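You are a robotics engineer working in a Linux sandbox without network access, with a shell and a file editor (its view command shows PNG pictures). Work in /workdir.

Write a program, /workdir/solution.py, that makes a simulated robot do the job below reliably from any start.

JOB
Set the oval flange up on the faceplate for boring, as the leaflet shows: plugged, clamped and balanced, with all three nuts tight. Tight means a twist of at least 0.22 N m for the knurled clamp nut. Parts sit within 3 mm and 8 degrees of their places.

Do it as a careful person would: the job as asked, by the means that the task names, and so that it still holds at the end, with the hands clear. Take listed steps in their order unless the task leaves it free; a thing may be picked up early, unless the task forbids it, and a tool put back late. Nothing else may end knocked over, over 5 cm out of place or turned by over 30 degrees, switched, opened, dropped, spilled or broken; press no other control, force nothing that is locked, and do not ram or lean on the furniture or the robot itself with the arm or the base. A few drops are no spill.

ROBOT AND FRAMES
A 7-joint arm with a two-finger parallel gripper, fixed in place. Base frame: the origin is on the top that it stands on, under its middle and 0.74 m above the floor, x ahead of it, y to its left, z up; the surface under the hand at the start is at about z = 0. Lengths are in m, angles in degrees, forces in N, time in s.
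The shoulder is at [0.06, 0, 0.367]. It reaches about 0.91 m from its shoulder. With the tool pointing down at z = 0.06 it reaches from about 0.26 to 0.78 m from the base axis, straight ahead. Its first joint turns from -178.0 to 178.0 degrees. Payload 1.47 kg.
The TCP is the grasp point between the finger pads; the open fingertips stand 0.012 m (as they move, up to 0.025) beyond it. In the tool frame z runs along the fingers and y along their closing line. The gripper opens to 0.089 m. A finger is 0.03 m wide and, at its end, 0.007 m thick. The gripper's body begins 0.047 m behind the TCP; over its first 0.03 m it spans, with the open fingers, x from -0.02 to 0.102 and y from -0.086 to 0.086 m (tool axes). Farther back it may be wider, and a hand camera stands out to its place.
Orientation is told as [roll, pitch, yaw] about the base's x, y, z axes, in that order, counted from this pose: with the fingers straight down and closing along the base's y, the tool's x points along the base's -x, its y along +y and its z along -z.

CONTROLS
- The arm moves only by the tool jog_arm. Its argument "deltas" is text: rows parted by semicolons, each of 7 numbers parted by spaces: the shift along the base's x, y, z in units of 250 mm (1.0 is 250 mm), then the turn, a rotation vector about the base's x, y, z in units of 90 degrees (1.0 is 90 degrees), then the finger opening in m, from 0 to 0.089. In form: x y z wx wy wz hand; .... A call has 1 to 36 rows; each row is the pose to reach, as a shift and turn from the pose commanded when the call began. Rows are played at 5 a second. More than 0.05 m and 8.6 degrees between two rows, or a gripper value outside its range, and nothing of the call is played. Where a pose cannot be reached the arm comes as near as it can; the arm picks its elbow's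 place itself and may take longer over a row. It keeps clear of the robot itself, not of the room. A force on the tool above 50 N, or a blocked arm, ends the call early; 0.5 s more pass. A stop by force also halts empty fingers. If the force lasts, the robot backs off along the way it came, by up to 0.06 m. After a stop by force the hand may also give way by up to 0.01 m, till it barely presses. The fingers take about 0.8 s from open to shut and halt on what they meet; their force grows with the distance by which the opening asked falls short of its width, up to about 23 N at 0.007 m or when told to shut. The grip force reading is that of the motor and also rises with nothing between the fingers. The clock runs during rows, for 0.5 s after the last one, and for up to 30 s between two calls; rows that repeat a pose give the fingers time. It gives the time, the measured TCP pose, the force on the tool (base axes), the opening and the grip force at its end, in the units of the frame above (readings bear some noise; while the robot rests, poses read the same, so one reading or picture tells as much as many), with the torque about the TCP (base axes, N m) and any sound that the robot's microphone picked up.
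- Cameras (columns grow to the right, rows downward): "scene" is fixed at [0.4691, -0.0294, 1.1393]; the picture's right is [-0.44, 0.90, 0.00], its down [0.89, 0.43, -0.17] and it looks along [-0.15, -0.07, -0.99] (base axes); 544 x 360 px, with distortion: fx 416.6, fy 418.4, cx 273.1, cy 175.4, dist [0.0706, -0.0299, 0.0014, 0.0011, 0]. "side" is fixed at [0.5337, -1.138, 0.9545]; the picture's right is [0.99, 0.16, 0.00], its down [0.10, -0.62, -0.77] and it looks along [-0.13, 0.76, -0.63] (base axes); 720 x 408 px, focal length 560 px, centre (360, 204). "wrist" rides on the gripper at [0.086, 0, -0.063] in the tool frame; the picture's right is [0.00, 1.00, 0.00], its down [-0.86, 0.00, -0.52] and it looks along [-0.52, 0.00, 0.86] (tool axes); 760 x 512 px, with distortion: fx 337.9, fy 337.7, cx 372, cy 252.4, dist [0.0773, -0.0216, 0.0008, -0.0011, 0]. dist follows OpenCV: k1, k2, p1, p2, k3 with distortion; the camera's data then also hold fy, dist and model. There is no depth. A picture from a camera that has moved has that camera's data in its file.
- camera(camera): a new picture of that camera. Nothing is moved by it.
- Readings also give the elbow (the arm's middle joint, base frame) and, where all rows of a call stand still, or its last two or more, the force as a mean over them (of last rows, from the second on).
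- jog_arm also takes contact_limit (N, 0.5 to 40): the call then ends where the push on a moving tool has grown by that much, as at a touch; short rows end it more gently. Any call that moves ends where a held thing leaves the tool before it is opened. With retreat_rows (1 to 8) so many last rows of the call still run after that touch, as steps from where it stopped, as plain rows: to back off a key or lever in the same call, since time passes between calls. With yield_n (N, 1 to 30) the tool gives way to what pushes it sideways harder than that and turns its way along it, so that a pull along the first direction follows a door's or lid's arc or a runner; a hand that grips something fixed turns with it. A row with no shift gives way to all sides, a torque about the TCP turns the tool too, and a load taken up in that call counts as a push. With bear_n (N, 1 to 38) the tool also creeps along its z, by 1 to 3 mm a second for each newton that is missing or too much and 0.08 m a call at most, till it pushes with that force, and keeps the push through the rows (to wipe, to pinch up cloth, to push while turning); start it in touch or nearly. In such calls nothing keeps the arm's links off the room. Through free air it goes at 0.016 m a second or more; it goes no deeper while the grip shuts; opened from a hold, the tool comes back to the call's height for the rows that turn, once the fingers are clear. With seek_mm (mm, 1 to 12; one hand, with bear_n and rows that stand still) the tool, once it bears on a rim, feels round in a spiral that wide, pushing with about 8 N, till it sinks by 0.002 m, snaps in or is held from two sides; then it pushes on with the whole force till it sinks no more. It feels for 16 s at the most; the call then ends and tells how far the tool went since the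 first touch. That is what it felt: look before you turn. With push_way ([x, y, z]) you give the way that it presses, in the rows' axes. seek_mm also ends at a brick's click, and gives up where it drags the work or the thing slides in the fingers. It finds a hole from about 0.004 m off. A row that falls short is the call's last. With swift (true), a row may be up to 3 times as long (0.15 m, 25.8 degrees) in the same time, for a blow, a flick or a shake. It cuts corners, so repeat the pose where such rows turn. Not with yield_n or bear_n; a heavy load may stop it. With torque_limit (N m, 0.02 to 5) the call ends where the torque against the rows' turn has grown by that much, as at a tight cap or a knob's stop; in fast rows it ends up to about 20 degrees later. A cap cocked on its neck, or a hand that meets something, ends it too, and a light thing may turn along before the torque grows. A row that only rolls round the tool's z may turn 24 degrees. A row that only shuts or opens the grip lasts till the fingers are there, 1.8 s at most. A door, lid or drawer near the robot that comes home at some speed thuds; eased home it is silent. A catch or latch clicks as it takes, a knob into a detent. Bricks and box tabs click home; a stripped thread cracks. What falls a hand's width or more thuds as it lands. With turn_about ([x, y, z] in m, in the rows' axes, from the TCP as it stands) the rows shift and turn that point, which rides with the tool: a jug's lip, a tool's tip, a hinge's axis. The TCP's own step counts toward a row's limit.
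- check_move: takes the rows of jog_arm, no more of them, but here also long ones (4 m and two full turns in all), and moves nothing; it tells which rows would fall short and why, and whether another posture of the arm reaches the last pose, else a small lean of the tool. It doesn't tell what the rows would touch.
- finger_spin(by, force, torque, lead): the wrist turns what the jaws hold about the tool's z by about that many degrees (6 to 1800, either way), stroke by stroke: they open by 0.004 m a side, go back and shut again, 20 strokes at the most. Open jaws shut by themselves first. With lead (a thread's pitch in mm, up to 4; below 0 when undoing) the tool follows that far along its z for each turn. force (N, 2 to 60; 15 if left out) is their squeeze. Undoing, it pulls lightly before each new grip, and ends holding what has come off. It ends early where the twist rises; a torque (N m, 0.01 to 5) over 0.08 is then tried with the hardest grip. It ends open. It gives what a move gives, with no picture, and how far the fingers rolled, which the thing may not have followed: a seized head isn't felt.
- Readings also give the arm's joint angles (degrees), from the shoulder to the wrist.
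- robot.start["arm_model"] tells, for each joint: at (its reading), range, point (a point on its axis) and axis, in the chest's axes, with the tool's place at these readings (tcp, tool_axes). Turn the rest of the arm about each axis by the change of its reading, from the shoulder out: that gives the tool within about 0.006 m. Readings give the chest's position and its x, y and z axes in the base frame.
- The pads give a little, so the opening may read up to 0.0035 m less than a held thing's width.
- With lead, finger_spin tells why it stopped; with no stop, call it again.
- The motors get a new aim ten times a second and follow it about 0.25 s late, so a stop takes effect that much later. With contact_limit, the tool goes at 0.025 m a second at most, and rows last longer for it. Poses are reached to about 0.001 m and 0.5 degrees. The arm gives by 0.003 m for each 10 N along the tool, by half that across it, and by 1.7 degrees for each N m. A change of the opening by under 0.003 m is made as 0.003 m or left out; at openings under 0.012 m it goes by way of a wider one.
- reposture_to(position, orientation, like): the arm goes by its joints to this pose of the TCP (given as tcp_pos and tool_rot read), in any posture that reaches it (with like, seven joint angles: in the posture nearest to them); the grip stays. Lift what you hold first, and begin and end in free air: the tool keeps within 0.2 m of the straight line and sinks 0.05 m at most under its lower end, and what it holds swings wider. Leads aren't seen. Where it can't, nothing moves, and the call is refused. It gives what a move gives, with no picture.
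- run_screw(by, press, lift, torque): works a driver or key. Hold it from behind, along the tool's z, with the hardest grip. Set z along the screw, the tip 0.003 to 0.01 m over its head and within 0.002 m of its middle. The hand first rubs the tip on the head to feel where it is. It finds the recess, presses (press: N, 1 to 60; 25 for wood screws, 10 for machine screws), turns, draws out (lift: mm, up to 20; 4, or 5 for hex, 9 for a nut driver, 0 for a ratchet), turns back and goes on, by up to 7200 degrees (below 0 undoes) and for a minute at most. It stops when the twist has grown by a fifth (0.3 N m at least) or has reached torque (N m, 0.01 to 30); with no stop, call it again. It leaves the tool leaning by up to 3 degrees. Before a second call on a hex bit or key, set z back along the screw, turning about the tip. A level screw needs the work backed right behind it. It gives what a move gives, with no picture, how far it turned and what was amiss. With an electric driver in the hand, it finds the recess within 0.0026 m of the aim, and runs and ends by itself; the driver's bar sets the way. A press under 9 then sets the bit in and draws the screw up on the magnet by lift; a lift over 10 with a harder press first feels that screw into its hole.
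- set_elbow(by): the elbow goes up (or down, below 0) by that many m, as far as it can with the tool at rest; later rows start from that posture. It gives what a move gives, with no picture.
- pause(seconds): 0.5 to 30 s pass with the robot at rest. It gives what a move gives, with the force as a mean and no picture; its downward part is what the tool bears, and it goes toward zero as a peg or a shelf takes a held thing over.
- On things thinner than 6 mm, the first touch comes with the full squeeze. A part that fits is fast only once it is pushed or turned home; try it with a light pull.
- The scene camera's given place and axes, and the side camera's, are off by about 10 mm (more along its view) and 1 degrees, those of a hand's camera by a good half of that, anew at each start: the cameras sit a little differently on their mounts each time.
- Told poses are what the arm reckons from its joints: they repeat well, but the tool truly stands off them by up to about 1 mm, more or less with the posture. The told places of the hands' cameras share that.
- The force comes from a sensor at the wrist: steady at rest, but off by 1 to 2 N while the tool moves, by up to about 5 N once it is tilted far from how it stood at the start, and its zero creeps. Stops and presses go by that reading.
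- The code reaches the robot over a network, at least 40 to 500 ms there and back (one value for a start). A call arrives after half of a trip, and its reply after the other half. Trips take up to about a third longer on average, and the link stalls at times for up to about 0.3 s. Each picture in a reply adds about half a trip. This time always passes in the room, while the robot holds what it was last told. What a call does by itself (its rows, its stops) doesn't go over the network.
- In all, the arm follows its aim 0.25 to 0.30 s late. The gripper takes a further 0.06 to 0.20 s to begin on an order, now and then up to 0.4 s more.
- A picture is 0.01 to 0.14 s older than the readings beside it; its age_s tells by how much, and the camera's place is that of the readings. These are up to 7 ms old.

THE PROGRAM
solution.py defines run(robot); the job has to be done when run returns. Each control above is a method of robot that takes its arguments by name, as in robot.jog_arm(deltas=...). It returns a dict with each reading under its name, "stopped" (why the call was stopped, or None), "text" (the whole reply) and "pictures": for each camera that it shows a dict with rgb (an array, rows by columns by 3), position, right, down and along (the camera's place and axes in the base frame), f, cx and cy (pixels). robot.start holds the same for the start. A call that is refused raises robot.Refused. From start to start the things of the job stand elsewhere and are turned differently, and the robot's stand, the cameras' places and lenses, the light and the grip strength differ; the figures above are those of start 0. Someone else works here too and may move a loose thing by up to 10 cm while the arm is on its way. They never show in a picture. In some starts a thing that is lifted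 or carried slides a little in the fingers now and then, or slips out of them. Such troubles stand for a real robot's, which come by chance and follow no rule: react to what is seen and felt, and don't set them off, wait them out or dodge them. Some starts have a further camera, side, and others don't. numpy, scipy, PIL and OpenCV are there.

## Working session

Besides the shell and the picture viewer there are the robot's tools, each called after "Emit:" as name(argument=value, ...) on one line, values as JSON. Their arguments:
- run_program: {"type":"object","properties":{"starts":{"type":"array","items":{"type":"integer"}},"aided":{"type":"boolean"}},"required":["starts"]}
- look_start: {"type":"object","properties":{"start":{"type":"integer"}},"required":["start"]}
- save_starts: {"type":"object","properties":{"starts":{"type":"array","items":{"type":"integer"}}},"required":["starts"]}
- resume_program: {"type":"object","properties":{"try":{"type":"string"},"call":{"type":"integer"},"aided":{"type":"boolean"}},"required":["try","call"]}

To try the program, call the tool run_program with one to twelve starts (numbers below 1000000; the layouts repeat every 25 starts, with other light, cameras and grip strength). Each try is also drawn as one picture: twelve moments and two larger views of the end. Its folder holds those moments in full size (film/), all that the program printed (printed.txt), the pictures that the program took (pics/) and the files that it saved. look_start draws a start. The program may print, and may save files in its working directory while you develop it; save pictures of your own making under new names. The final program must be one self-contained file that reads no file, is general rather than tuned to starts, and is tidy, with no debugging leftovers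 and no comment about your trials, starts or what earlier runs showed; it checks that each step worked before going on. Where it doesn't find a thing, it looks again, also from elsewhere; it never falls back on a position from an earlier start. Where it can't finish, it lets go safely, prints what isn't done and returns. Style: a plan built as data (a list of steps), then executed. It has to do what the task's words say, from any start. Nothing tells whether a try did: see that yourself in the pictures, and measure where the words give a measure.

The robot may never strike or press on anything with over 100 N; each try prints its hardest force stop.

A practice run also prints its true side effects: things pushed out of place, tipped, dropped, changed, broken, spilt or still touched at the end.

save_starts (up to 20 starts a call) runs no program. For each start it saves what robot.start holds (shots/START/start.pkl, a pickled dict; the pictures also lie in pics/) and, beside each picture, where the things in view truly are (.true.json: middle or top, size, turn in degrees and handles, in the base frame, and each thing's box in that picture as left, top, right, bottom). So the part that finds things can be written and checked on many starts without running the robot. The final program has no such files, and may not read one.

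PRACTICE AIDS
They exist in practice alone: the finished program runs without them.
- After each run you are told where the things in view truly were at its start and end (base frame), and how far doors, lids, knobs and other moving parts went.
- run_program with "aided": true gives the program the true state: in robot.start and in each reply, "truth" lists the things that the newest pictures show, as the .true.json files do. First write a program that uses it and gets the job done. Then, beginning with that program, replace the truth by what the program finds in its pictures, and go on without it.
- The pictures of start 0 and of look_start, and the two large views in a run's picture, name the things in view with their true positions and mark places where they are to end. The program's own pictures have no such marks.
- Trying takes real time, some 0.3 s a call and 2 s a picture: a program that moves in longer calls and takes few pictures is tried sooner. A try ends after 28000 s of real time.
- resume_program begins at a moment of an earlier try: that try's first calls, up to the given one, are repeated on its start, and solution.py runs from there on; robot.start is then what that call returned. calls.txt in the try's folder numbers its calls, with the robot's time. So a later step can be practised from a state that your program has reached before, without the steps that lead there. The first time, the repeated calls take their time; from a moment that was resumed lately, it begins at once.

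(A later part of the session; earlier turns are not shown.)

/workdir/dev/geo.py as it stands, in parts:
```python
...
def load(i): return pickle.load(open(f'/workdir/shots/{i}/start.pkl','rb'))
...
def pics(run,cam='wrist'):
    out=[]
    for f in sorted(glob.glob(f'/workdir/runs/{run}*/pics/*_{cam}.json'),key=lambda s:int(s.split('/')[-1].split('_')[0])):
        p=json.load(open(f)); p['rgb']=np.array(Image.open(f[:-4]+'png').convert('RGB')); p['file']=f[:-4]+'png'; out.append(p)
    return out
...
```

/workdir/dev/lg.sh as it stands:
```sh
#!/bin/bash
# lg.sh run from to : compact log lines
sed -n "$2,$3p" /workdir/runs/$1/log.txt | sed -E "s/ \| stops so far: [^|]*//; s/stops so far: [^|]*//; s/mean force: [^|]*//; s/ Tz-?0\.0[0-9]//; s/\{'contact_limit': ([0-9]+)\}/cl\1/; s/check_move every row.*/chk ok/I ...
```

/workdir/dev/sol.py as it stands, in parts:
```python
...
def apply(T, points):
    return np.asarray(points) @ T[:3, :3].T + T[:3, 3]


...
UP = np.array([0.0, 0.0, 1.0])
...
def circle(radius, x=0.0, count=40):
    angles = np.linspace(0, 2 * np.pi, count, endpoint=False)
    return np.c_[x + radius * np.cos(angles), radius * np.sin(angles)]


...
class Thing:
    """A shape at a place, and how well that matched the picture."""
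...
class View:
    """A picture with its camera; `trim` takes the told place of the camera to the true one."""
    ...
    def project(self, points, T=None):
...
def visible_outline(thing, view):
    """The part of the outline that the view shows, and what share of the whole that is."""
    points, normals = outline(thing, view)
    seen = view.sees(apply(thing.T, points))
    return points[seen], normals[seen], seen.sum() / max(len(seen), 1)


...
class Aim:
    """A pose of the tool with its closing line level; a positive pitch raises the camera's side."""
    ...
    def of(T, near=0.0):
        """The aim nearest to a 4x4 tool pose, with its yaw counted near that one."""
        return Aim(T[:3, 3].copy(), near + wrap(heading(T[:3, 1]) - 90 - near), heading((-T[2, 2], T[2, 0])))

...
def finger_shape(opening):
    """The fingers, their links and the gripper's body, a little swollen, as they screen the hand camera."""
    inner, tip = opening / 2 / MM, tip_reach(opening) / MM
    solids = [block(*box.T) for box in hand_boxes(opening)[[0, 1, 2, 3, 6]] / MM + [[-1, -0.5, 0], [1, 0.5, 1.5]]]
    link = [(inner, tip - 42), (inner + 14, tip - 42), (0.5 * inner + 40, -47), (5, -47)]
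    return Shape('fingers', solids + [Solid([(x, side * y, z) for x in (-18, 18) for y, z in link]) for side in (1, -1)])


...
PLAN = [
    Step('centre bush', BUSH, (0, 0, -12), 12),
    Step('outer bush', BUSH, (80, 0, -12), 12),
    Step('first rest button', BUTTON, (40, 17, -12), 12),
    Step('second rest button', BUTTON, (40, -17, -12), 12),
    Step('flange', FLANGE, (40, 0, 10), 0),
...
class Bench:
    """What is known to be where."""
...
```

```bash
cd /workdir/dev; ./lg.sh 014_start80 322 442 210
```

```text
> do small weight = None 
> choose first clamp washer = Grasp(3.2 washer([176.6 -604.9 22.7] z[0.0, 0.0, 1.0] y-0 s0.90) Aim([176.6 -604.9 44.1] y100 tw179 p0.0) o36) 
 # 213 chk ok
 # 214 jog 13 t438 [176.4 -604.7 129.0] F [0.4 0.2 0.5] w36.4 q -98 45 24 90 -22 50 14 
 # 215 jog 2 t439 [176.9 -604.5 88.8] F [0.4 0.2 0.4] w36.4 q -97 49 22 90 -23 46 14 
 # 216 pic 51
> recognise washer([176.6 -604.9 22.7] z[0.0, 0.0, 1.0] y-0 s0.90) = washer([176.7 -604.9 22.6] z[0.0, 0.0, 1.0] y0 s0.92) 
 # 217 jog 3 cl5 t443 [175.5 -604.4 44.3] F [0.2 0.0 0.5] w36.4 q -95 54 19 88 -24 42 15 
 # 218 jog 2 t445 [175.6 -604.4 44.4] F [0.2 0.1 0.7] w24.0 q -95 54 19 88 -24 42 15 
 # 219 jog 7 t447 [175.4 -604.5 139.5] F [0.3 -0.1 0.2] w24.0 q -98 44 23 90 -20 51 13 
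> fetch first clamp washer = None washer([-0.0 -0.0 21.4] z[-0.0, -0.0, -1.0] y-80 s0.00) 
 # 220 chk ok
 # 221 jog 14 t451 [268.7 -339.6 130.9] F [0.1 0.1 0.3] w24.0 q -113 16 52 143 -26 30 -39 
 # 222 pic 52
> measure_hold = None washer([-3.4 0.1 27.5] z[0.12, -0.0, -0.99] y-80 s0.65) 
 # 223 chk ok
 # 224 jog 4 t453 [269.2 -339.8 136.6] F [0.3 0.1 0.1] w24.0 q -124 15 60 146 -16 24 -51 
 # 225 pic 53
> measure_hold = None washer([-3.0 0.1 27.1] z[0.1, -0.0, -0.99] y-80 s0.65) 
> line_up seat = (Aim(at=array([ 0.26972435, -0.34050891, 0.10761691]), yaw=np.float64(180.02152816104808), pitch=np.float64(5.8237304375053744)), np.float64(0.0)) 
 # 226 jog 3 cl6 t456 [269.9 -340.3 121.1] F [0.2 0.1 0.2] w24.0 q -116 18 52 146 -22 22 -45 | stopped in row 2: touch
> lower Aim([269.7 -340.5 107.6] y180 tw238 p5.8) 0.0mm 6 = 13.5mm 
 # 227 jog 3 cl14 t457 [270.1 -340.0 115.1] F [0.4 0.0 0.2] w23.6 q -114 18 49 145 -24 22 -44 | stopped in row 3: touch
> lower Aim([269.7 -340.5 107.6] y180 tw238 p5.8) 0.0mm 14 = 7.5mm 
 # 228 jog 2 t459 [270.3 -340.0 115.2] F [0.5 0.2 0.4] w29.6 q -114 18 49 145 -24 22 -44 
 # 229 jog 3 cl15 t462 [264.1 -340.1 174.8] F [0.3 0.4 0.3] w29.6 q -134 1 73 146 7 31 -67 
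 # 230 pic 54
> sits first clamp washer = False washer([269.6 -340.6 80.3] z[0.0, 0.0, 1.0] y-90 s0.00)washer([270.4 -341.1 79.9] z[-0.0, -0.0, 1.0] y-90 s0.32) 
 # 231 chk ok
 # 232 jog 20 t469 [273.6 -336.8 244.9] F [0.7 0.3 0.5] w0.0 q -136 -46 78 139 44 58 41 
 # 233 jog 4 t470 [275.9 -336.4 255.0] F [0.2 0.0 0.3] w0.0 q -140 -51 78 134 44 65 59 
 # 234 pic 55
 # 235 chk ok
 # 236 jog 15 t475 [264.7 -333.7 254.7] F [0.2 0.0 0.3] w0.0 q -118 -29 59 147 37 45 -28 
 # 237 pic 56
 # 238 chk ok
 # 239 jog 15 t479 [263.3 -344.7 254.5] F [0.2 0.2 0.3] w0.0 q -107 -9 42 137 21 53 -110 
 # 240 pic 57
> sits first clamp washer = False washer([269.6 -340.6 80.3] z[0.0, 0.0, 1.0] y-90 s0.00)washer([269.1 -340.6 79.6] z[0.0, 0.0, 1.0] y-90 s0.20) 
> update = None was84 was80 nut90 nut87 nut84 lacking ['clamp washer'] 
 # 241 chk ok
 # 242 jog 19 t486 [331.7 -434.6 198.4] F [0.5 0.0 0.5] w0.0 q -90 16 34 125 -26 36 58 
 # 243 jog 9 t489 [359.3 -472.4 174.1] F [0.3 0.3 0.4] w0.0 q -73 30 21 105 -27 51 112 
 # 244 pic 58
 # 245 chk ok
 # 246 jog 15 t494 [348.6 -470.5 174.2] F [0.2 0.4 0.3] w0.0 q -100 29 43 117 -34 35 23 
 # 247 pic 59
> update = None was78 was77 nut90 nut90 nut87 lacking ['clamp washer'] 
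> search [353.4 -476.9 80.3] 2 = None 
 # 248 chk ok
 # 249 jog 12 t498 [410.1 -251.3 174.6] F [0.3 0.2 0.3] w0.0 q -71 10 39 135 -26 41 115 
 # 250 pic 60
 # 251 chk ok
 # 252 jog 15 t503 [399.9 -252.0 174.4] F [0.2 0.2 0.3] w0.0 q -90 4 53 147 -8 22 7 
 # 253 pic 61
> update = None was78 was77 nut90 nut90 nut87 lacking ['clamp washer'] 
> search [405.9 -256.7 80.3] 2 = None 
 # 254 chk ok
 # 255 jog 14 t508 [150.6 -268.6 231.2] F [0.4 0.0 0.2] w0.0 q -106 -31 32 158 24 56 26 
 # 256 pic 62
 # 257 chk ok
 # 258 jog 20 t514 [258.6 -201.6 230.4] F [0.1 0.1 0.1] w0.0 q -71 -30 28 158 13 52 -56 
 # 259 pic 63
> update = None was78 was77 nut92 nut90 nut87 lacking ['clamp washer'] 
> search [185.7 -204.3 80.3] 2 = None 
 # 260 chk ok
 # 261 jog 19 t520 [171.4 -363.8 189.4] F [0.2 0.0 0.3] w0.0 q -116 -7 45 149 1 32 56 
 # 262 jog 8 t523 [139.3 -423.2 174.3] F [0.4 0.1 0.0] w0.0 q -119 11 43 135 -27 41 115 
 # 263 pic 64
 # 264 chk ok
 # 265 jog 15 t527 [131.6 -417.7 174.2] F [0.3 0.2 0.3] w0.0 q -138 4 56 147 -9 21 6 
 # 266 pic 65
> update = None was92 was86 nut93 nut93 nut90 lacking ['clamp washer'] 
> search [133.3 -424.4 80.3] 2 = None 
> recover first clamp washer the clamp washer does not sit right = None cpu8
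> choose first clamp washer = Grasp(3.2 washer([164.8 -509.7 22.6] z[0.0, -0.0, 1.0] y0 s0.92) Aim([164.8 -509.7 44.0] y100 tw178 p0.0) o36) 
 # 267 chk ok
 # 268 jog 6 t532 [165.4 -509.0 128.8] F [0.4 0.2 0.4] w36.0 q -116 34 40 116 -32 42 24 
 # 269 jog 2 t533 [165.2 -509.1 88.9] F [0.3 0.4 0.2] w36.0 q -113 39 35 115 -36 37 26 
 # 270 pic 66
> recognise washer([164.8 -509.7 22.6] z[0.0, -0.0, 1.0] y0 s0.92) = washer([164.8 -509.5 22.5] z[0.0, -0.0, 1.0] y0 s0.92) 
 # 271 jog 3 cl5 t537 [164.1 -509.5 44.1] F [0.3 0.0 0.4] w36.0 q -110 45 31 113 -42 34 30 
 # 272 jog 2 t538 [164.2 -509.6 44.0] F [0.2 0.1 0.4] w24.0 q -110 45 31 113 -42 34 30 
 # 273 jog 7 t540 [164.1 -509.6 139.1] F [0.5 0.4 -0.1] w24.0 q -117 33 41 115 -32 43 23 
> fetch first clamp washer = None washer([-0.0 0.0 21.4] z[0.0, -0.0, -1.0] y-80 s0.00) 
 # 274 chk ok
 # 275 jog 14 t544 [269.1 -340.9 131.1] F [0.3 0.0 0.2] w24.0 q -128 26 66 141 -43 37 -27 
 # 276 pic 67
> measure_hold = None washer([-0.4 0.2 21.5] z[-0.0, -0.0, -1.0] y-80 s0.60) 
> line_up seat = (Aim(at=array([ 0.27008862, -0.34061999, 0.10180715]), yaw=np.float64(180.02152816104802), pitch=np.float64(-0.09894186442194125)), np.float64(0.0)) 
 # 277 jog 3 cl6 t547 [269.9 -340.4 108.2] F [0.0 0.6 1.6] w24.0 q -122 28 59 141 -48 33 -24 | stopped in row 2: touch
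> lower Aim([270.1 -340.6 101.8] y180 tw238 p-0.1) 0.0mm 6 = 6.4mm 
 # 278 jog 3 cl14 t549 [270.3 -340.5 108.4] F [0.0 0.8 2.2] w24.0 q -122 28 59 140 -48 34 -24 | stopped in row 3: touch
> lower Aim([270.1 -340.6 101.8] y180 tw238 p-0.1) 0.0mm 14 = 6.6mm 
 # 279 jog 2 t550 [270.3 -340.5 108.4] F [0.4 0.2 0.3] w30.0 q -122 28 59 140 -48 34 -24 
 # 280 jog 3 cl15 t554 [270.3 -341.0 168.1] F [0.2 0.3 0.2] w30.0 q -138 21 79 141 -33 40 -34 
 # 281 pic 68
> sits first clamp washer = True washer([269.6 -340.6 80.3] z[0.0, 0.0, 1.0] y-90 s0.00)washer([269.3 -340.9 80.7] z[-0.0, 0.0, 1.0] y-90 s0.52) 
> do first clamp washer = None cpu12
> choose second clamp washer = Grasp(3.3 washer([171.0 -557.4 22.6] z[0.0, -0.0, 1.0] y0 s0.86) Aim([171.0 -557.4 44.0] y100 tw179 p0.0) o36) 
 # 282 chk ok
 # 283 jog 14 t559 [170.6 -556.9 128.3] F [0.4 0.1 0.3] w36.0 q -111 41 37 103 -32 47 22 
 # 284 jog 2 t560 [170.8 -556.9 88.4] F [0.2 0.0 0.2] w36.0 q -109 46 34 103 -36 43 24 
 # 285 pic 69
> recognise washer([171.0 -557.4 22.6] z[0.0, -0.0, 1.0] y0 s0.86) = washer([170.5 -557.2 22.5] z[0.0, -0.0, 1.0] y0 s0.93) 
 # 286 jog 3 cl5 t564 [170.5 -556.5 43.8] F [0.3 0.2 0.2] w36.0 q -106 50 30 101 -39 39 26 
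 # 287 jog 2 t565 [170.5 -556.5 43.9] F [0.3 0.1 0.4] w24.0 q -106 50 30 101 -39 39 26 
 # 288 jog 7 t568 [170.4 -556.8 139.0] F [0.3 0.4 0.1] w24.0 q -111 40 38 103 -32 48 22 
> fetch second clamp washer = None washer([-0.0 0.0 21.4] z[0.0, -0.0, -1.0] y-80 s0.00) 
 # 289 chk ok
 # 290 jog 14 t571 [181.2 -340.6 129.8] F [0.4 0.0 0.0] w24.0 q -150 19 74 150 -38 31 -43 
 # 291 pic 70
> measure_hold = None washer([-0.1 0.4 21.8] z[0.01, 0.0, -1.0] y-80 s0.66) 
> line_up seat = (Aim(at=array([ 0.18140831, -0.34027156, 0.10209574]), yaw=np.float64(180.02152816104802), pitch=np.float64(0.46080923946199764)), np.float64(0.0)) 
 # 292 jog 3 cl6 t574 [181.2 -340.2 103.1] F [0.1 0.6 1.1] w24.0 q -139 22 60 149 -45 27 -38 | stopped in row 3: touch
> lower Aim([181.4 -340.3 102.1] y180 tw250 p0.5) 0.0mm 6 = 1.0mm 
 # 293 jog 2 t576 [181.2 -340.3 103.0] F [0.3 0.3 0.2] w30.0 q -139 22 60 149 -45 27 -38 
 # 294 jog 3 cl15 t579 [180.4 -340.4 162.6] F [0.3 0.1 0.0] w30.0 q -169 18 95 150 -31 35 -48 
 # 295 pic 71
> sits second clamp washer = True washer([181.6 -340.6 80.3] z[0.0, 0.0, 1.0] y-90 s0.00)washer([181.4 -341.1 79.9] z[0.0, 0.0, 1.0] y-90 s0.76) 
> do second clamp washer = None 
```

```bash
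cd /workdir/dev; cat geo.py | head -40; cat > st.py <<'EOF'
"""load states.pkl of a run: view(k) with all screens, job state"""
import pickle, sys, numpy as np, cv2, geo
from sol import *
import sol
SH={v.name:v for v in vars(sol).values() if isinstance(v,Shape)}
def un(t): return Thing(SH[t[0]],t[1],t[2]) if t else None
class Run:
    def __init__(s,run):
        s.run=run; s.S={d['pic']:d for d in pickle.load(open(f'/workdir/runs/{run}/states.pkl','rb'))}; s.P=geo.pics(run)[1:]
    def bench(s,k):
        d=s.S[k]; b=Bench.__new__(Bench); b.plate=d['plate']; b.bare=d['bare']; b.furniture=[un(t) for t in d['furniture']]; b.loose=[un(t) for t in d['loose']]
        b.missed=[]; b.fitted={}
        for i in d['fitted']: b.fitted[PLAN[i]]=b.seat(PLAN[i]).thing
        return b
    def view(s,k):
        d=s.S[k]; v=View(s.P[k-1],d['trim'],d['neutral']); v.screens=[Thing(finger_shape(d['width']),d['T'])]+s.bench(k).fixed; return v
    def aim(s,k): return Aim.of(s.S[k]['T'],s.S[k]['yaw'])
    def held(s,k): return un(s.S[k]['held'])
def crop(v,things,r=70,k=3,gain=1.5,at=None):
    c=v.project(things[0].middle if at is None else np.array(at)); x0,y0=int(c[0]-r),int(c[1]-r); pad=np.pad(v.rgb,((600,600),(600,600),(0,0)))
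    im=cv2.resize(np.clip(pad[y0+600:y0+600+2*r,x0+600:x0+600+2*r].astype(np.float32)*gain,0,255).astype(np.uint8),None,fx=k,fy=k,interpolation=cv2.INTER_CUBIC)
    for t,col in zip(things,((0,255,0),(255,0,255),(0,255,255))):
        pts,_,_=visible_outline(t,v)
        for u in (v.project(apply(t.T,pts))-(x0,y0)+.5)*k: cv2.circle(im,tuple(int(x) for x in u),1,col,-1)
    return im
def show(ims,cols=4,name='m2'):
    h=max(i.shape[0] for i in ims); w=max(i.shape[1] for i in ims); rows=-(-len(ims)//cols)
    out=np.zeros((rows*h,cols*w,3),np.uint8)
    for n,i in enumerate(ims): out[n//cols*h:n//cols*h+i.shape[0],n%cols*w:n%cols*w+i.shape[1]]=i
    cv2.imwrite(f'/workdir/pics/{name}.png',out[...,::-1])
EOF
cat > a1.py <<'EOF'
from st import *
R=Run('014_start80')
seat=R.bench(54).seat(PLAN[13]).thing
show([crop(R.view(k),[],r=(80 if k in(52,53,67) else 50),k=(2 if k in (52,53,67) else 3.2),at=seat.middle+UP*0.012*(k in(52,53,67))) for k in (52,53,54,55,56,57,67,68)])
EOF
python3 a1.py
```

```text
import numpy as np, cv2, pickle, json
def K(p): return np.array([[p['f'],0,p['cx']],[0,p.get('fy',p['f']),p['cy']],[0,0,1.]])
def D(p): return np.array(p.get('dist',[0,0,0,0,0]),float)
def Rm(p):
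    R=np.array([p['right'],p['down'],p['along']],float).T
    u,_,v=np.linalg.svd(R); return u@v
def rays(p,uv):
    uv=np.array(uv,float).reshape(-1,1,2)
    n=cv2.undistortPoints(uv,K(p),D(p)).reshape(-1,2)
    return np.c_[n,np.ones(len(n))]@Rm(p).T
def back(p,uv,z):
    r=rays(p,uv); o=np.array(p['position'],float)
    return o+r*((z-o[2])/r[:,2])[:,None]
def proj(p,P):
    P=np.array(P,float).reshape(-1,3)
    c=(P-np.array(p['position']))@Rm(p)
    return cv2.projectPoints(c,np.zeros(3),np.zeros(3),K(p),D(p))[0].reshape(-1,2)
def tri(obs):
    A=np.zeros((3,3));b=np.zeros(3)
    for p,uv in obs:
        r=rays(p,uv)[0]; r/=np.linalg.norm(r); M=np.eye(3)-np.outer(r,r)
        A+=M;b+=M@np.array(p['position'])
    return np.linalg.solve(A,b)
def load(i): return pickle.load(open(f'/workdir/shots/{i}/start.pkl','rb'))
import glob
from PIL import Image
def pics(run,cam='wrist'):
    out=[]
    for f in sorted(glob.glob(f'/workdir/runs/{run}*/pics/*_{cam}.json'),key=lambda s:int(s.split('/')[-1].split('_')[0])):
        p=json.load(open(f)); p['rgb']=np.array(Image.open(f[:-4]+'png').convert('RGB')); p['file']=f[:-4]+'png'; out.append(p)
    return out
def mont(ims,n,name='m2',s=1,gain=1):
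    ims=[cv2.resize(np.clip(np.asarray(i,float)*gain,0,255).astype(np.uint8),None,fx=s,fy=s,interpolation=cv2.INTER_AREA if s<1 else cv2.INTER_CUBIC) for i in ims]
    h=max(i.shape[0] for i in ims); w=max(i.shape[1] for i in ims)
    m=np.zeros((h*((len(ims)+n-1)//n),w*n,3),np.uint8)
    for k,i in enumerate(ims):
        if i.ndim==2: i=np.dstack([i]*3)
        m[k//n*h:k//n*h+i.shape[0],k%n*w:k%n*w+i.shape[1]]=i
    Image.fromarray(m).save(f'/workdir/pics/{name}.png')
from scipy.spatial.transform import Rotation as Rot
```

View /workdir/pics/m2.png

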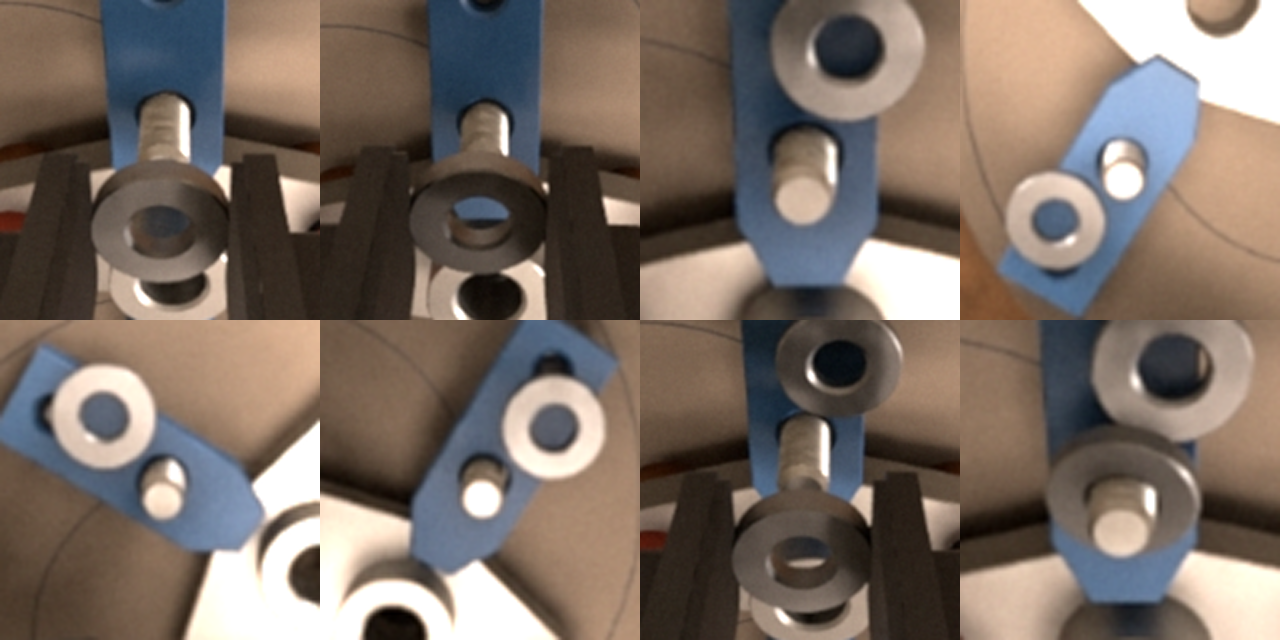

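```bash
cd /workdir/dev; cat ../runs/014_start85/printed.txt | cut -c1-150; grep -n '^[>!]' ../runs/014_start85/log.txt | cut -c1-260 | head -70
```

```text
centre bush: the locating bush has left the fingers
centre bush: the locating bush does not lie as it seemed to
outer bush: the locating bush has left the fingers
Stopped: the outer bush cannot be fitted
Not done: outer bush, first rest button, second rest button, flange, centre plug, outer plug, first heel post, second heel post, first strap, second s
23:> update  = None bus79 bus71 but88 but82 fla81 plu80 plu79 pos73 pos73 cla92 cla91 wei97 wei96 was87 was85 was81 nut90 nut89 nut83 lacking [] cpu8
24:> comb 2 = None  
25:> survey = None  cpu17
26:> choose centre bush = Grasp(2.8 bush([39.7 579.3 10.9] z[0.0, -0.0, 1.0] y0 s0.79) Aim([39.7 579.3 38.2] y270 tw178 p0.0) o38)  
31:> recognise bush([39.7 579.3 10.9] z[0.0, -0.0, 1.0] y0 s0.79) = bush([39.0 579.5 10.8] z[-0.0, -0.0, 1.0] y-0 s0.79)  
35:! fetch centre bush Trouble the locating bush has left the fingers
46:> update  = None bus73 bus71 but88 but82 fla80 plu82 plu74 pos74 pos73 cla94 cla93 wei97 wei96 was87 was85 was81 nut90 nut89 nut83 lacking [] 
47:> search [39.4 579.1 127.2] = None  
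48:> recover centre bush the locating bush has left the fingers = None  
49:> choose centre bush = Grasp(2.8 bush([1.3 580.8 10.9] z[-0.0, -0.0, 1.0] y0 s0.73) Aim([1.3 580.8 38.2] y280 tw184 p0.0) o38)  
54:> recognise bush([1.3 580.8 10.9] z[-0.0, -0.0, 1.0] y0 s0.73) = bush([1.1 580.4 10.8] z[-0.0, -0.0, -1.0] y180 s0.73)  
55:! fetch centre bush Trouble the locating bush does not lie as it seemed to
59:> recover centre bush the locating bush does not lie as it seemed to = None  
60:> choose centre bush = Grasp(3.1 bush([2.7 306.0 10.8] z[0.0, -0.0, 1.0] y-0 s0.71) Aim([2.7 306.0 38.2] y280 tw179 p0.0) o38)  
65:> recognise bush([2.7 306.0 10.8] z[0.0, -0.0, 1.0] y-0 s0.71) = bush([2.8 305.8 10.9] z[0.0, 0.0, 1.0] y-0 s0.78)  
69:> fetch centre bush = None bush([0.0 -0.0 27.4] z[-0.0, 0.0, -1.0] y100 s0.00) 
73:> measure_hold  = None bush([-0.0 0.1 27.2] z[0.01, -0.0, -1.0] y100 s0.81) 
74:> line_up seat = (Aim(at=array([0.44962808, 0.27463934, 0.07215897]), yaw=np.float64(269.9992513562021), pitch=np.float64(0.2892943887413701)), np.float64(0.0))  
76:> lower Aim([449.6 274.6 72.2] y270 tw235 p0.3) 0.0mm 6 = -2.0mm  
80:> sits centre bush  = True bush([449.3 274.8 45.0] z[0.0, 0.0, 1.0] y-0 s0.00)bush([449.9 274.5 44.5] z[0.0, -0.0, 1.0] y-0 s0.90) 
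81:> do centre bush = None  cpu11
82:> choose outer bush = Grasp(11.5 bush([1.1 580.4 10.8] z[-0.0, -0.0, -1.0] y180 s0.73) Aim([1.8 576.4 29.9] y280 tw184 p30.0) o38)  
87:> recognise bush([1.1 580.4 10.8] z[-0.0, -0.0, -1.0] y180 s0.73) = bush([1.3 580.1 10.9] z[-0.0, 0.0, -1.0] y180 s0.82)  
91:> fetch outer bush = None bush([-6.0 0.0 18.7] z[-0.5, -0.0, 0.87] y-81 s0.00) 
92:> line_up seat = None  
93:> line_up seatB = None  
94:> line_up seatB = None  
98:> measure_hold  = None bush([-5.5 -0.0 18.7] z[-0.5, -0.0, 0.87] y-81 s0.66) 
99:> line_up seatB = (Aim(at=array([-0.15689181,  0.39087877,  0.0256488 ]), yaw=np.float64(284.69842910551347), pitch=np.float64(-42.31131658519288)), np.float64(0.005))  
101:> lower Aim([-156.9 390.9 25.6] y285 tw166 p-42.3) 5.0mm 4 = 5.0mm  
113:> update  = None bus81* but88 but82 fla80 plu80 plu79 pos74 pos73 cla95 cla93 wei97 wei96 was87 was85 was81 nut90 nut89 nut83 lacking [] cpu8
114:> search [-152.7 374.8 15.5] = None  cpu8
115:> put_down = None  cpu8
116:> choose outer bush = Grasp(3.0 bush([-155.0 383.4 11.8] z[0.23, -0.92, 0.32] y-76 s0.81) Aim([-154.5 381.5 34.7] y284 tw165 p-10.0) o38)  cpu3
121:> recognise bush([-155.0 383.4 11.8] z[0.23, -0.92, 0.32] y-76 s0.81) = bush([-154.9 383.5 11.7] z[0.25, -0.91, 0.34] y-75 s0.75)  
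125:> fetch outer bush = None bush([5.9 -0.0 22.2] z[-0.99, 0.0, -0.15] y180 s0.00) cpu3
126:> line_up seat = None  
127:> line_up seatB = None  
131:> measure_hold  = None bush([5.9 0.1 21.9] z[-0.99, -0.0, -0.15] y180 s0.85) 
132:> line_up seatB = (Aim(at=array([-0.15044726,  0.36597786,  0.03379695]), yaw=np.float64(284.75647643800835), pitch=np.float64(8.505631584874038)), np.float64(0.0))  
134:> lower Aim([-150.4 366.0 33.8] y285 tw165 p8.5) 0.0mm 4 = -0.8mm  
146:> update  = None bus77* but88 but82 fla80 plu82 plu82 pos74 pos73 cla95 cla93 wei97 wei96 was87 was85 was81 nut90 nut89 nut83 lacking [] cpu8
147:> search [-152.7 374.8 13.0] = None  cpu9
148:> put_down = None  cpu9
149:> choose outer bush = Grasp(2.6 bush([-152.9 374.4 12.9] z[0.26, -0.96, -0.01] y102 s0.77) Aim([-152.3 372.1 33.8] y285 tw166 p-10.0) o38)  
154:> recognise bush([-152.9 374.4 12.9] z[0.26, -0.96, -0.01] y102 s0.77) = bush([-153.0 374.2 12.8] z[0.25, -0.97, -0.03] y105 s0.84)  
158:! fetch outer bush Trouble the locating bush has left the fingers
169:> update  = None bus81* but88 but82 fla80 plu82 plu81 pos74 pos73 cla94 cla93 wei97 wei96 was87 was85 was81 nut90 nut89 nut83 lacking [] cpu8
170:> search [-155.1 384.3 112.4] = None  cpu8
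171:> recover outer bush the locating bush has left the fingers = None  cpu8
172:> choose outer bush = Grasp(2.9 bush([-152.7 387.4 11.9] z[0.38, -0.87, 0.32] y-65 s0.81) Aim([-151.9 385.5 34.8] y294 tw175 p-10.0) o38)  cpu4
177:> recognise bush([-152.7 387.4 11.9] z[0.38, -0.87, 0.32] y-65 s0.81) = bush([-152.7 387.3 11.7] z[0.39, -0.86, 0.34] y-65 s0.73)  
181:> fetch outer bush = None bush([5.9 0.0 22.2] z[-0.99, 0.0, -0.15] y178 s0.00) cpu4
182:> line_up seat = None  
183:> line_up seatB = None  
187:> measure_hold  = None bush([5.5 0.0 22.6] z[-0.99, -0.0, -0.14] y178 s0.81) 
188:> line_up seatB = (Aim(at=array([-0.14840762,  0.36723018,  0.03460186]), yaw=np.float64(299.73589070369155), pitch=np.float64(8.145174259924906)), np.float64(0.0))  
190:> lower Aim([-148.4 367.2 34.6] y300 tw180 p8.1) 0.0mm 4 = -2.0mm  
202:> update  = None bus78* but88 but82 fla80 plu80 plu80 pos74 pos73 cla95 cla93 wei97 wei96 was87 was85 was81 nut90 nut89 nut83 lacking [] cpu8
203:> search [-152.7 374.8 13.0] = None  cpu9
204:> put_down = None  cpu9
205:> choose outer bush = Grasp(2.6 bush([-154.2 374.2 12.8] z[0.5, -0.87, 0.0] y-54 s0.78) Aim([-153.1 372.2 33.9] y300 tw180 p-10.0) o38)  
210:> recognise bush([-154.2 374.2 12.8] z[0.5, -0.87, 0.0] y-54 s0.78) = bush([-154.0 374.0 12.8] z[0.5, -0.87, -0.01] y134 s0.83)  
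214:> fetch outer bush = None bush([5.9 -0.0 20.3] z[-0.99, -0.0, 0.17] y0 s0.00) 
215:> line_up seat = None  
216:> line_up seatB = None  
220:> measure_hold  = None bush([6.1 0.0 20.4] z[-0.99, 0.0, 0.17] y0 s0.70) 
221:> line_up seatB = (Aim(at=array([-0.1514589 ,  0.37259043,  0.03415561]), yaw=np.float64(299.5552909091442), pitch=np.float64(-9.922967973175849)), np.float64(0.0))  
223:> lower Aim([-151.5 372.6 34.2] y300 tw180 p-9.9) 0.0mm 4 = -0.4mm  
235:> update  = None bus75* but88 but82 fla80 plu80 plu79 pos74 pos73 cla94 cla93 wei97 wei96 was87 was85 was81 nut90 nut89 nut83 lacking [] cpu9
```

View /workdir/runs/014_start85/film.png

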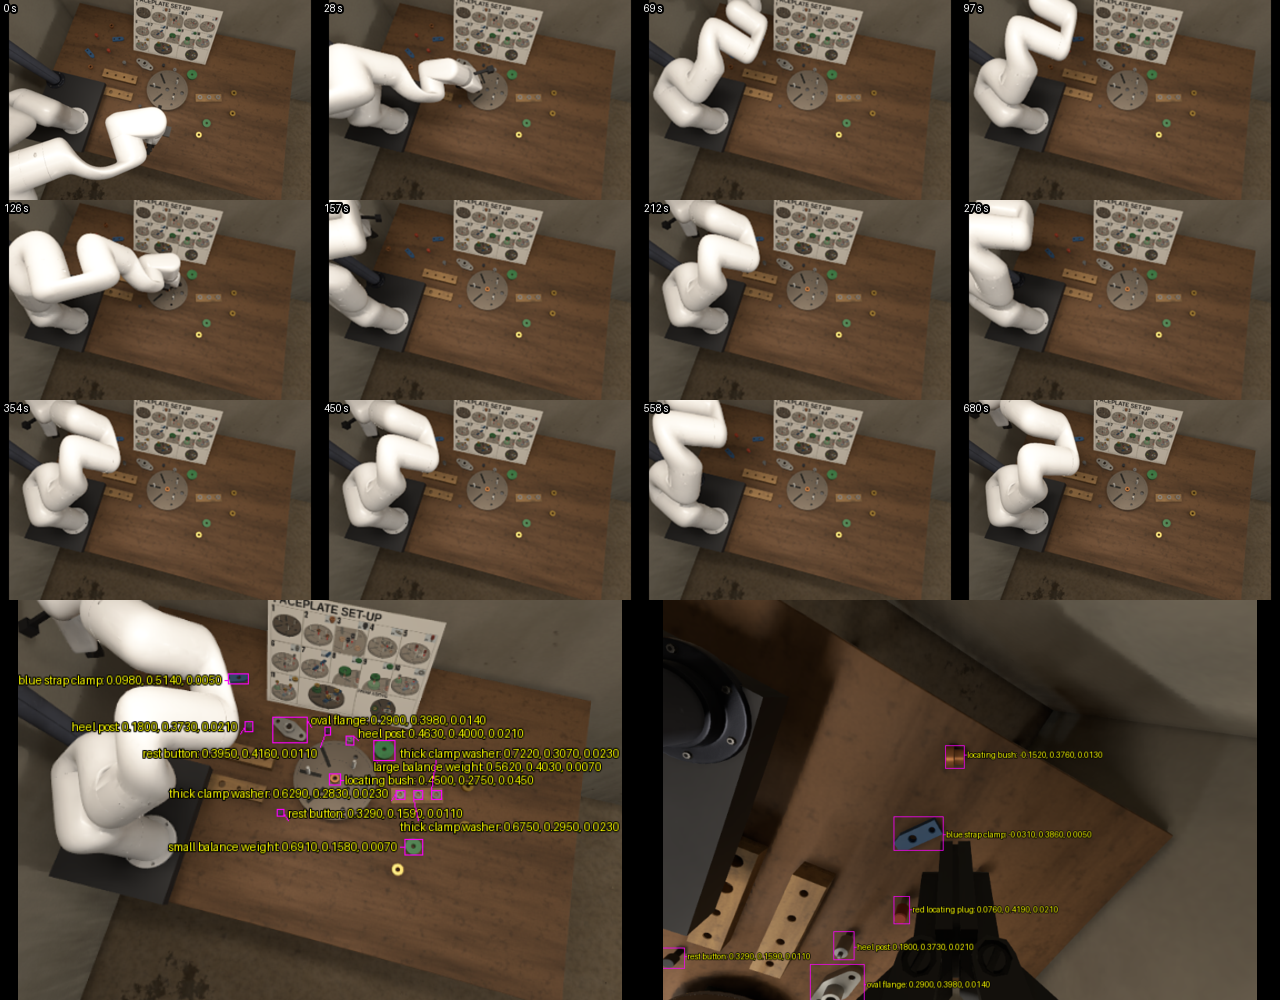

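```bash
cd /workdir/dev; cat t19.py; ./lg.sh 014_start85 149 158 200; grep -n '^[>!]' ../runs/014_start53/log.txt | sed -n '14,70p' | cut -c1-230
```

```text
from t15 import *
def chain(J,step):
    B=J.bench; out=[]
    for k in range(4):
        seat=B.seat(step); g=J.choose(step)
        if g is None: return ' '.join(out+['NONE'])
        t=g.thing; B.loose.remove(t); held=in_hand(t,g.aim); c,a,d=placing(B.room(),seat,held,g.aim.yaw)
        if a is not None: return ' '.join(out+['S%d/%d d%d c%d'%(g.aim.pitch,a.pitch,d*1000,g.cost)])
        for stance in (UPRIGHT,LYING,TOPPLING):
            seat=B.spare_seat(t.shape,stance,t.middle); c,a,d=placing(B.room(),seat,held,g.aim.yaw)
            if a: break
        th=carried(held,a); out.append('%s%d/%d d%d'%('U' if stance==UPRIGHT else 'L',g.aim.pitch,a.pitch,d*1000))
        B.loose.append(resting(t.shape,LEANING if stance and t.shape in (BUSH,BUTTON) else min(stance,90),0,th.middle,heading(th.T[:3,1])-90 if stance==UPRIGHT else heading(th.T[:3,2])))
    return ' '.join(out+['LOOP'])
if __name__=='__main__':
  cases=[(0,LEANING),(1,LEANING),(0,UPTURNED),(2,LEANING),(2,UPTURNED),(5,LEANING),(5,LYING),(5,UPTURNED),(7,LYING),(16,LYING),(16,UPTURNED),(4,UPTURNED),(4,LYING)]
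  for c in map(int,sys.argv[1:]):
    k,stance=cases[c]; res=[]; t0=time.time()
    for yaw in ((0,90,180) if stance!=UPTURNED else (0,)):
        J=job(3); B=J.bench; step=PLAN[k]
        for s in PLAN[:k]: B.fitted[s]=B.seat(s).thing; B.loose.remove([t for t in B.loose if t.shape is s.shape][0])
        B.loose=[t for t in B.loose if t.shape is not step.shape]
        at=B.spare_seat(step.shape,UPRIGHT,np.array([.4,.2,0])).thing.middle
        B.loose.append(resting(step.shape,stance,0,at,azimuth(at)+yaw)); res.append(chain(J,step))
    print(step.what,stance,res,'t%.0f'%(time.time()-t0),flush=True)
> choose outer bush = Grasp(2.6 bush([-152.9 374.4 12.9] z[0.26, -0.96, -0.01] y102 s0.77) Aim([-152.3 372.1 33.8] y285 tw166 p-10.0) o38) 
 # 105 chk ok
 # 106 jog 18 t227 [-155.0 386.5 117.7] F [0.3 -0.2 0.1] w38.0 q 65 37 55 123 -37 51 39 
 # 107 jog 2 t228 [-153.2 379.8 78.2] F [0.3 0.1 0.3] w38.0 q 68 41 50 124 -42 46 42 
 # 108 pic 29
> recognise bush([-152.9 374.4 12.9] z[0.26, -0.96, -0.01] y102 s0.77) = bush([-153.0 374.2 12.8] z[0.25, -0.97, -0.03] y105 s0.84) 
 # 109 jog 3 cl5 t231 [-151.9 372.3 34.8] F [0.1 0.5 0.0] w38.0 q 73 46 44 124 -47 42 46 
 # 110 jog 2 t232 [-151.8 372.1 34.6] F [0.1 0.0 0.0] w25.6 q 73 46 44 124 -47 42 46 
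 # 111 jog 7 t234 [-155.1 384.3 112.4] F [0.3 -0.2 0.0] w0.0 q 65 37 54 124 -38 50 40 | stopped in row 6: the held thing left the tool; the commanded pose is now the measured one
! fetch outer bush Trouble the locating bush has left the fingers
55:> recognise bush([413.8 235.7 10.5] z[0.0, -0.0, 1.0] y0 s0.85) = bush([414.3 236.0 10.5] z[0.0, 0.0, 1.0] y0 s0.86)  
59:> fetch outer bush = None bush([-0.0 -0.0 27.4] z[0.0, 0.0, -1.0] y30 s0.00) 
63:> measure_hold  = None bush([-0.2 0.1 26.9] z[0.01, 0.0, -1.0] y30 s0.86) 
64:> line_up seat = (Aim(at=array([ 0.5704819 , -0.17957556,  0.07130143]), yaw=np.float64(210.13759889082783), pitch=np.float64(0.7492797249586047)), np.float64(0.0))  
66:> lower Aim([570.5 -179.6 71.3] y210 tw230 p0.7) 0.0mm 6 = 0.3mm  
70:> sits outer bush  = True bush([571.1 -179.7 44.4] z[0.0, 0.0, 1.0] y-45 s0.00)bush([571.2 -180.2 44.2] z[-0.0, -0.0, 1.0] y-45 s0.94) 
71:> do outer bush = None  
72:> choose first rest button = Grasp(3.0 button([372.7 174.8 10.4] z[0.0, -0.0, 1.0] y-0 s0.85) Aim([372.7 174.8 37.9] y210 tw181 p0.0) o30)  
77:> recognise button([372.7 174.8 10.4] z[0.0, -0.0, 1.0] y-0 s0.85) = None  
78:! fetch first rest button Trouble the rest button is not where it was
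89:> update  = None but83 but77* fla85 plu85 plu80 pos82 pos70 cla95 cla93 wei97 wei97 was89 was89 was89 nut93 nut92 nut90 lacking [] cpu9
90:> search [372.7 174.8 10.4] = None  cpu10
91:> recover first rest button the rest button is not where it was = None  cpu10
92:> choose first rest button = Grasp(3.1 button([481.6 -331.2 10.6] z[0.0, 0.0, 1.0] y0 s0.83) Aim([481.6 -331.2 38.1] y140 tw178 p0.0) o30)  
97:> recognise button([481.6 -331.2 10.6] z[0.0, 0.0, 1.0] y0 s0.83) = button([481.4 -331.5 10.5] z[0.0, 0.0, 1.0] y0 s0.86)  
101:> fetch first rest button = None button([0.0 0.0 27.5] z[-0.0, -0.0, -1.0] y-40 s0.00) 
105:> measure_hold  = None button([-0.3 0.0 27.0] z[0.03, 0.0, -1.0] y-40 s0.74) 
106:> line_up seat = (Aim(at=array([ 0.55395515, -0.13957691,  0.07144364]), yaw=np.float64(210.13759889082783), pitch=np.float64(1.6257848939596495)), np.float64(0.0))  
108:> lower Aim([554.0 -139.6 71.4] y210 tw226 p1.6) 0.0mm 6 = 0.5mm  
112:> sits first rest button  = True button([554.8 -139.5 44.4] z[0.0, 0.0, 1.0] y-45 s0.00)button([554.3 -139.1 44.8] z[-0.0, 0.0, 1.0] y-45 s0.87) 
113:> do first rest button = None  cpu12
114:> choose second rest button = Grasp(4.1 button([447.0 221.6 8.5] z[0.79, 0.52, 0.32] y33 s0.77) Aim([449.2 223.0 32.0] y214 tw184 p0.0) o30)  cpu2
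119:> recognise button([447.0 221.6 8.5] z[0.79, 0.52, 0.32] y33 s0.77) = button([446.8 221.5 8.4] z[0.78, 0.52, 0.34] y33 s0.86)  
123:> fetch second rest button = None button([-2.7 -0.0 23.4] z[0.95, 0.0, -0.32] y0 s0.00) cpu2
124:> line_up seat = None  
125:> line_up seatB = None  
129:> measure_hold  = None button([-2.9 0.3 24.2] z[0.94, 0.0, -0.34] y0 s0.78) 
130:> line_up seatB = (Aim(at=array([0.40676817, 0.21572506, 0.03082114]), yaw=np.float64(330.82627730380557), pitch=np.float64(-19.74972308024479)), np.float64(0.0))  
132:> lower Aim([406.8 215.7 30.8] y331 tw299 p-19.7) 0.0mm 4 = -0.5mm  
145:> update  = None but77* fla84 plu84 plu80 pos76 pos73 cla95 cla84 wei97 wei97 was89 was89 was89 nut93 nut92 nut90 lacking [] cpu10
146:> search [416.4 210.7 9.0] = None  cpu10
147:> put_down = None  cpu11
148:> choose second rest button = Grasp(2.8 button([416.8 212.0 8.5] z[-0.87, 0.5, -0.01] y-27 s0.77) Aim([411.6 215.0 27.0] y150 tw119 p0.0) o30)  cpu2
153:> recognise button([416.8 212.0 8.5] z[-0.87, 0.5, -0.01] y-27 s0.77) = button([416.8 211.4 8.5] z[-0.87, 0.49, -0.02] y-25 s0.84)  
157:> fetch second rest button = None button([6.0 -0.0 18.5] z[-1.0, -0.0, 0.01] y-3 s0.00) cpu3
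158:> line_up seat = None  
159:> line_up seatB = None  
163:> measure_hold  = None button([5.9 -0.1 17.9] z[-1.0, 0.0, 0.03] y-1 s0.81) 
164:> line_up seatB = (Aim(at=array([0.39363666, 0.21315141, 0.02708262]), yaw=np.float64(151.78495323432708), pitch=np.float64(-1.5694242722595675)), np.float64(0.0))  
166:> lower Aim([393.6 213.2 27.1] y152 tw119 p-1.6) 0.0mm 4 = -0.6mm  
178:> update  = None but78* fla84 plu84 plu80 pos76 pos74 cla95 cla80 wei97 wei97 was89 was89 was89 nut93 nut92 nut90 lacking [] cpu8
179:> search [398.4 210.7 9.0] = None  cpu9
180:> put_down = None  cpu9
181:> choose second rest button = Grasp(10.6 button([400.6 214.4 8.5] z[-0.88, 0.47, -0.0] y-43 s0.78) Aim([384.1 223.3 29.7] y152 tw117 p45.0) o30)  cpu2
186:> recognise button([400.6 214.4 8.5] z[-0.88, 0.47, -0.0] y-43 s0.78) = button([400.4 214.5 8.5] z[-0.88, 0.47, -0.0] y-74 s0.77)  
190:> fetch second rest button = None button([-1.7 0.0 28.2] z[-0.71, 0.0, -0.7] y180 s0.00) cpu2
191:> line_up seat = None  
196:> line_up seatB = None  
200:> measure_hold  = None button([-2.6 0.1 28.1] z[-0.69, -0.0, -0.72] y180 s0.87) 
201:> line_up seatB = (Aim(at=array([0.21913092, 0.38427007, 0.03038608]), yaw=np.float64(200.8341667040306), pitch=np.float64(46.14334083423801)), np.float64(0.0))  
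203:> lower Aim([219.1 384.3 30.4] y201 tw133 p46.1) 0.0mm 4 = -2.0mm  
218:> update  = None but75* fla84 plu85 plu80 pos76 pos75 cla96 cla95 wei97 wei97 was89 was89 was89 nut93 nut92 nut90 lacking [] cpu5
219:> search [236.4 390.7 9.0] = None  cpu6
220:> put_down = None  cpu7
221:> choose second rest button = Grasp(10.1 button([237.6 391.2 8.5] z[-0.93, -0.37, -0.0] y61 s0.75) Aim([220.2 384.2 29.7] y202 tw134 p45.0) o30)  cpu2
227:> recognise button([237.6 391.2 8.5] z[-0.93, -0.37, -0.0] y61 s0.75) = button([236.6 391.3 8.4] z[-0.94, -0.34, -0.0] y69 s0.73)  
231:> fetch second rest button = None button([-1.8 0.0 28.2] z[-0.71, -0.0, -0.71] y-180 s0.00) cpu3
```

```bash
cd /workdir/dev; ./lg.sh 014_start53 190 200 260;  ./lg.sh 014_start53 231 275 230; tail -n 12 ../runs/014_start53/log.txt | cut -c1-200
```

```text
> fetch second rest button = None button([-1.7 0.0 28.2] z[-0.71, 0.0, -0.7] y180 s0.00) cpu2
> line_up seat = None 
 # 132 check_move would fall short: row 16, 17 (row 16: joint 6 at its end (1 is at the shoulder); short by 0.007 m and 4.0 degrees; another posture of the arm reaches 
 # 133 jog 10 t319 [353.4 271.7 340.6] F [-0.2 0.0 -0.3] w17.5 q 34 16 12 95 176 -69 -106 
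 # 133 reposture_to REFUSED it found no way there; nothing moved
 # 134 check_move would fall short: row 11, 12 (row 11: joint 5, 6 at its end (1 is at the shoulder); short by 0.019 m and 4.0 degrees; another posture of the arm reach
> line_up seatB = None 
 # 135 chk ok
 # 136 jog 12 t323 [218.9 383.8 82.3] F [-0.1 0.3 -0.4] w17.5 q 93 43 6 138 77 -49 0 
 # 137 pic 35
> measure_hold = None button([-2.6 0.1 28.1] z[-0.69, -0.0, -0.72] y180 s0.87) 
> fetch second rest button = None button([-1.8 0.0 28.2] z[-0.71, -0.0, -0.71] y-180 s0.00) cpu3
> line_up seat = None 
 # 161 check_move would fall short: row 14, 15 (row 14: joint 6 at its end (1 is at the shoulder); short by 0.004 m and 5.0 degrees; another posture of the arm reaches 
 # 162 jog 10 t396 [168.3 385.7 340.2] F [-0.2 -0.1 -0.3] w17.5 q 21 36 80 98 144 -78 -92 
 # 162 reposture_to REFUSED it found no way there; nothing moved
 # 163 check_move would fall short: row 9, 10 (row 9: joint 6 at its end (1 is at the shoulder); short by 0.023 m and 4.0 degrees; another posture of the arm reaches th
 # 164 jog 1 t398 [168.3 385.7 340.1] F [-0.3 -0.1 -0.2] w17.5 q 21 36 80 98 144 -78 -92 
 # 164 reposture_to REFUSED it found no way there; nothing moved
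> line_up seatB = None 
 # 165 chk ok
 # 166 jog 10 t402 [165.2 400.8 82.4] F [-0.2 0.2 -0.1] w17.5 q 70 52 35 136 70 -71 -9 
 # 167 pic 40
> measure_hold = None button([-2.1 0.0 28.3] z[-0.69, 0.0, -0.73] y-180 s0.86) 
> line_up seatB = (Aim(at=array([0.16561731, 0.39972983, 0.03005459]), yaw=np.float64(208.17703513809528), pitch=np.float64(46.47475490490082)), np.float64(0.0)) 
 # 168 jog 4 cl4 t406 [166.5 400.2 29.3] F [0.1 0.2 2.1] w17.5 q 74 63 29 131 65 -74 -3 
> lower Aim([165.6 399.7 30.1] y208 tw133 p46.5) 0.0mm 4 = -2.0mm 
 # 169 jog 2 t408 [166.4 400.3 28.3] F [-0.2 0.2 0.2] w23.5 q 74 63 29 131 65 -74 -3 
 # 170 jog 3 cl15 t412 [127.9 379.7 70.1] F [-0.2 0.3 -0.2] w23.5 q 76 57 36 137 73 -77 -2 
 # 171 chk ok
 # 172 jog 11 t415 [143.9 384.4 102.5] F [-0.2 0.1 0.1] w0.0 q 64 49 46 129 92 -67 -18 | the wrist leant on something, up to 35 N| stopped in row 5: the arm was blocked; the commanded pose is now the measured one
 # 173 chk ok
 # 174 jog 12 t418 [180.2 402.1 173.8] F [-0.2 0.0 0.1] w0.0 q 20 45 75 122 116 -52 -123 
 # 175 pic 41
 # 176 check_move would fall short: row 9, 10, 11, 12, 13, 14 (row 9: joint 7 at its end (1 is at the shoulder); short by 0.0 m and 4.0 degrees; another posture of the 
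 # 177 jog 7 t422 [175.2 383.2 339.9] F [-0.2 0.1 0.0] w0.0 q 18 45 90 99 135 -83 -139 
 # 178 rep 1 t427 [175.4 383.4 339.9] F [0.1 -0.1 0.0] w0.0 q 72 -14 1 129 0 64 -0 
 # 179 chk ok
 # 180 jog 15 t431 [189.1 406.6 174.5] F [-0.2 0.2 0.0] w0.0 q 74 7 -5 136 17 38 -108 
 # 181 pic 42
> update = None but65* fla84 plu80 plu80 pos76 pos75 cla95 cla95 wei97 wei97 was89 was89 was89 nut93 nut92 nut90 lacking [] cpu5
> search [182.4 408.7 9.0] = None cpu6
> put_down = None cpu6
> choose second rest button = Grasp(10.3 button([183.7 409.5 8.7] z[-0.88, -0.47, -0.0] y12 s0.65) Aim([167.2 400.7 29.9] y208 tw133 p45.0) o30) cpu2
 # 182 chk ok
 # 183 jog 25 t453 [117.9 375.4 95.7] F [0.0 0.4 0.4] w30.0 q 118 29 -6 150 76 -31 0 
 # 184 jog 4 t454 [114.5 373.8 91.4] F [0.0 0.3 0.1] w30.0 q 119 38 -1 143 86 -42 3 out of reach, approached as far as the arm can: row 3 (row 3: the arm would meet the robot's body; short by 0.002 m and 3.0 degrees) 
 # 185 jog 2 t456 [127.6 380.0 75.9] F [-0.3 0.3 0.4] w30.0 q 117 41 -2 143 80 -42 7 
 # 186 pic 43
> recognise button([183.7 409.5 8.7] z[-0.88, -0.47, -0.0] y12 s0.65) = button([183.0 409.1 8.7] z[-0.89, -0.46, -0.01] y26 s0.72) 
 # 187 jog 3 cl5 t460 [167.3 401.4 29.7] F [-0.2 0.2 0.1] w30.0 q 113 53 -5 135 74 -42 12 
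 # 188 jog 2 t462 [167.1 401.4 29.9] F [-0.2 0.4 0.4] w17.5 q 113 53 -5 135 74 -42 12 
 # 189 jog 7 t464 [121.2 378.1 85.7] F [-0.2 0.2 -0.3] w17.5 q 118 42 -0 139 89 -44 1 out of reach, approached as far as the arm can: row 6 (row 6: the arm would meet the robot's body; short by 0.013 m and 0.0 degrees) 
! fetch second rest button Trouble the arm stopped on its way
 # 190 jog 3 cl15 t467 [121.4 377.9 135.6] F [-0.1 0.3 -0.2] w17.5 q 112 32 5 140 96 -48 -10 
 # 191 jog 9 t470 [124.3 394.8 339.7] F [-0.3 0.0 -0.2] w17.5 q 65 16 20 96 174 -69 -121 
! put_down Trouble the part cannot be put down
! do second rest button GiveUp the second rest button cannot be fitted
> line_up seatB = None  
> line_up seatB = None  
  # 246 check_move would fall short: row 9, 10, 11 (row 9: joint 5, 6, 7 at its end (1 is at the shoulder); short by 0.026 m and 4.0 degrees; another posture of the arm 
> line_up seatB = None  
! put_down Trouble the part cannot be put down
  # 247 jog 9 {'contact_limit': 4} t614 [101.0 398.5 29.6] F [-0.4 0.4 0.0] w18.1 q 66 48 28 110 140 -33 -129 Tz0.00 joints allow a turn about the tool's z of: [330.0, -70.0] | hardest press of base, 
  # 248 jog 2  t615 [101.0 398.6 29.5] F [-0.2 0.0 -0.2] w24.3 q 66 48 28 110 140 -33 -129 Tz0.00 mean force: [-0.24, 0.07, -0.19] | joints allow a turn about the tool's z of: [330.0, -70.0] | heard: 
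  # 249 jog 3 {'contact_limit': 15} t619 [100.7 398.7 89.7] F [-0.3 0.3 -0.2] w24.3 q 59 41 36 111 143 -40 -132 Tz0.00 joints allow a turn about the tool's z of: [330.0, -70.0] | hardest press of base
  # 250 jog 5  t621 [100.6 398.8 250.3] F [-0.1 0.0 -0.1] w24.3 q 49 26 47 105 158 -59 -145 Tz0.00 joints allow a turn about the tool's z of: [330.0, -70.0] | hardest press of base, trunk or arm so fa
END real 942.43 cpu 108.07 rss 560 {'jog_arm': 418.0909004211426, 'reposture_to': 15.287966966629028, 'camera': 101.34459209442139, 'check_move': 112.85343289375305}
```

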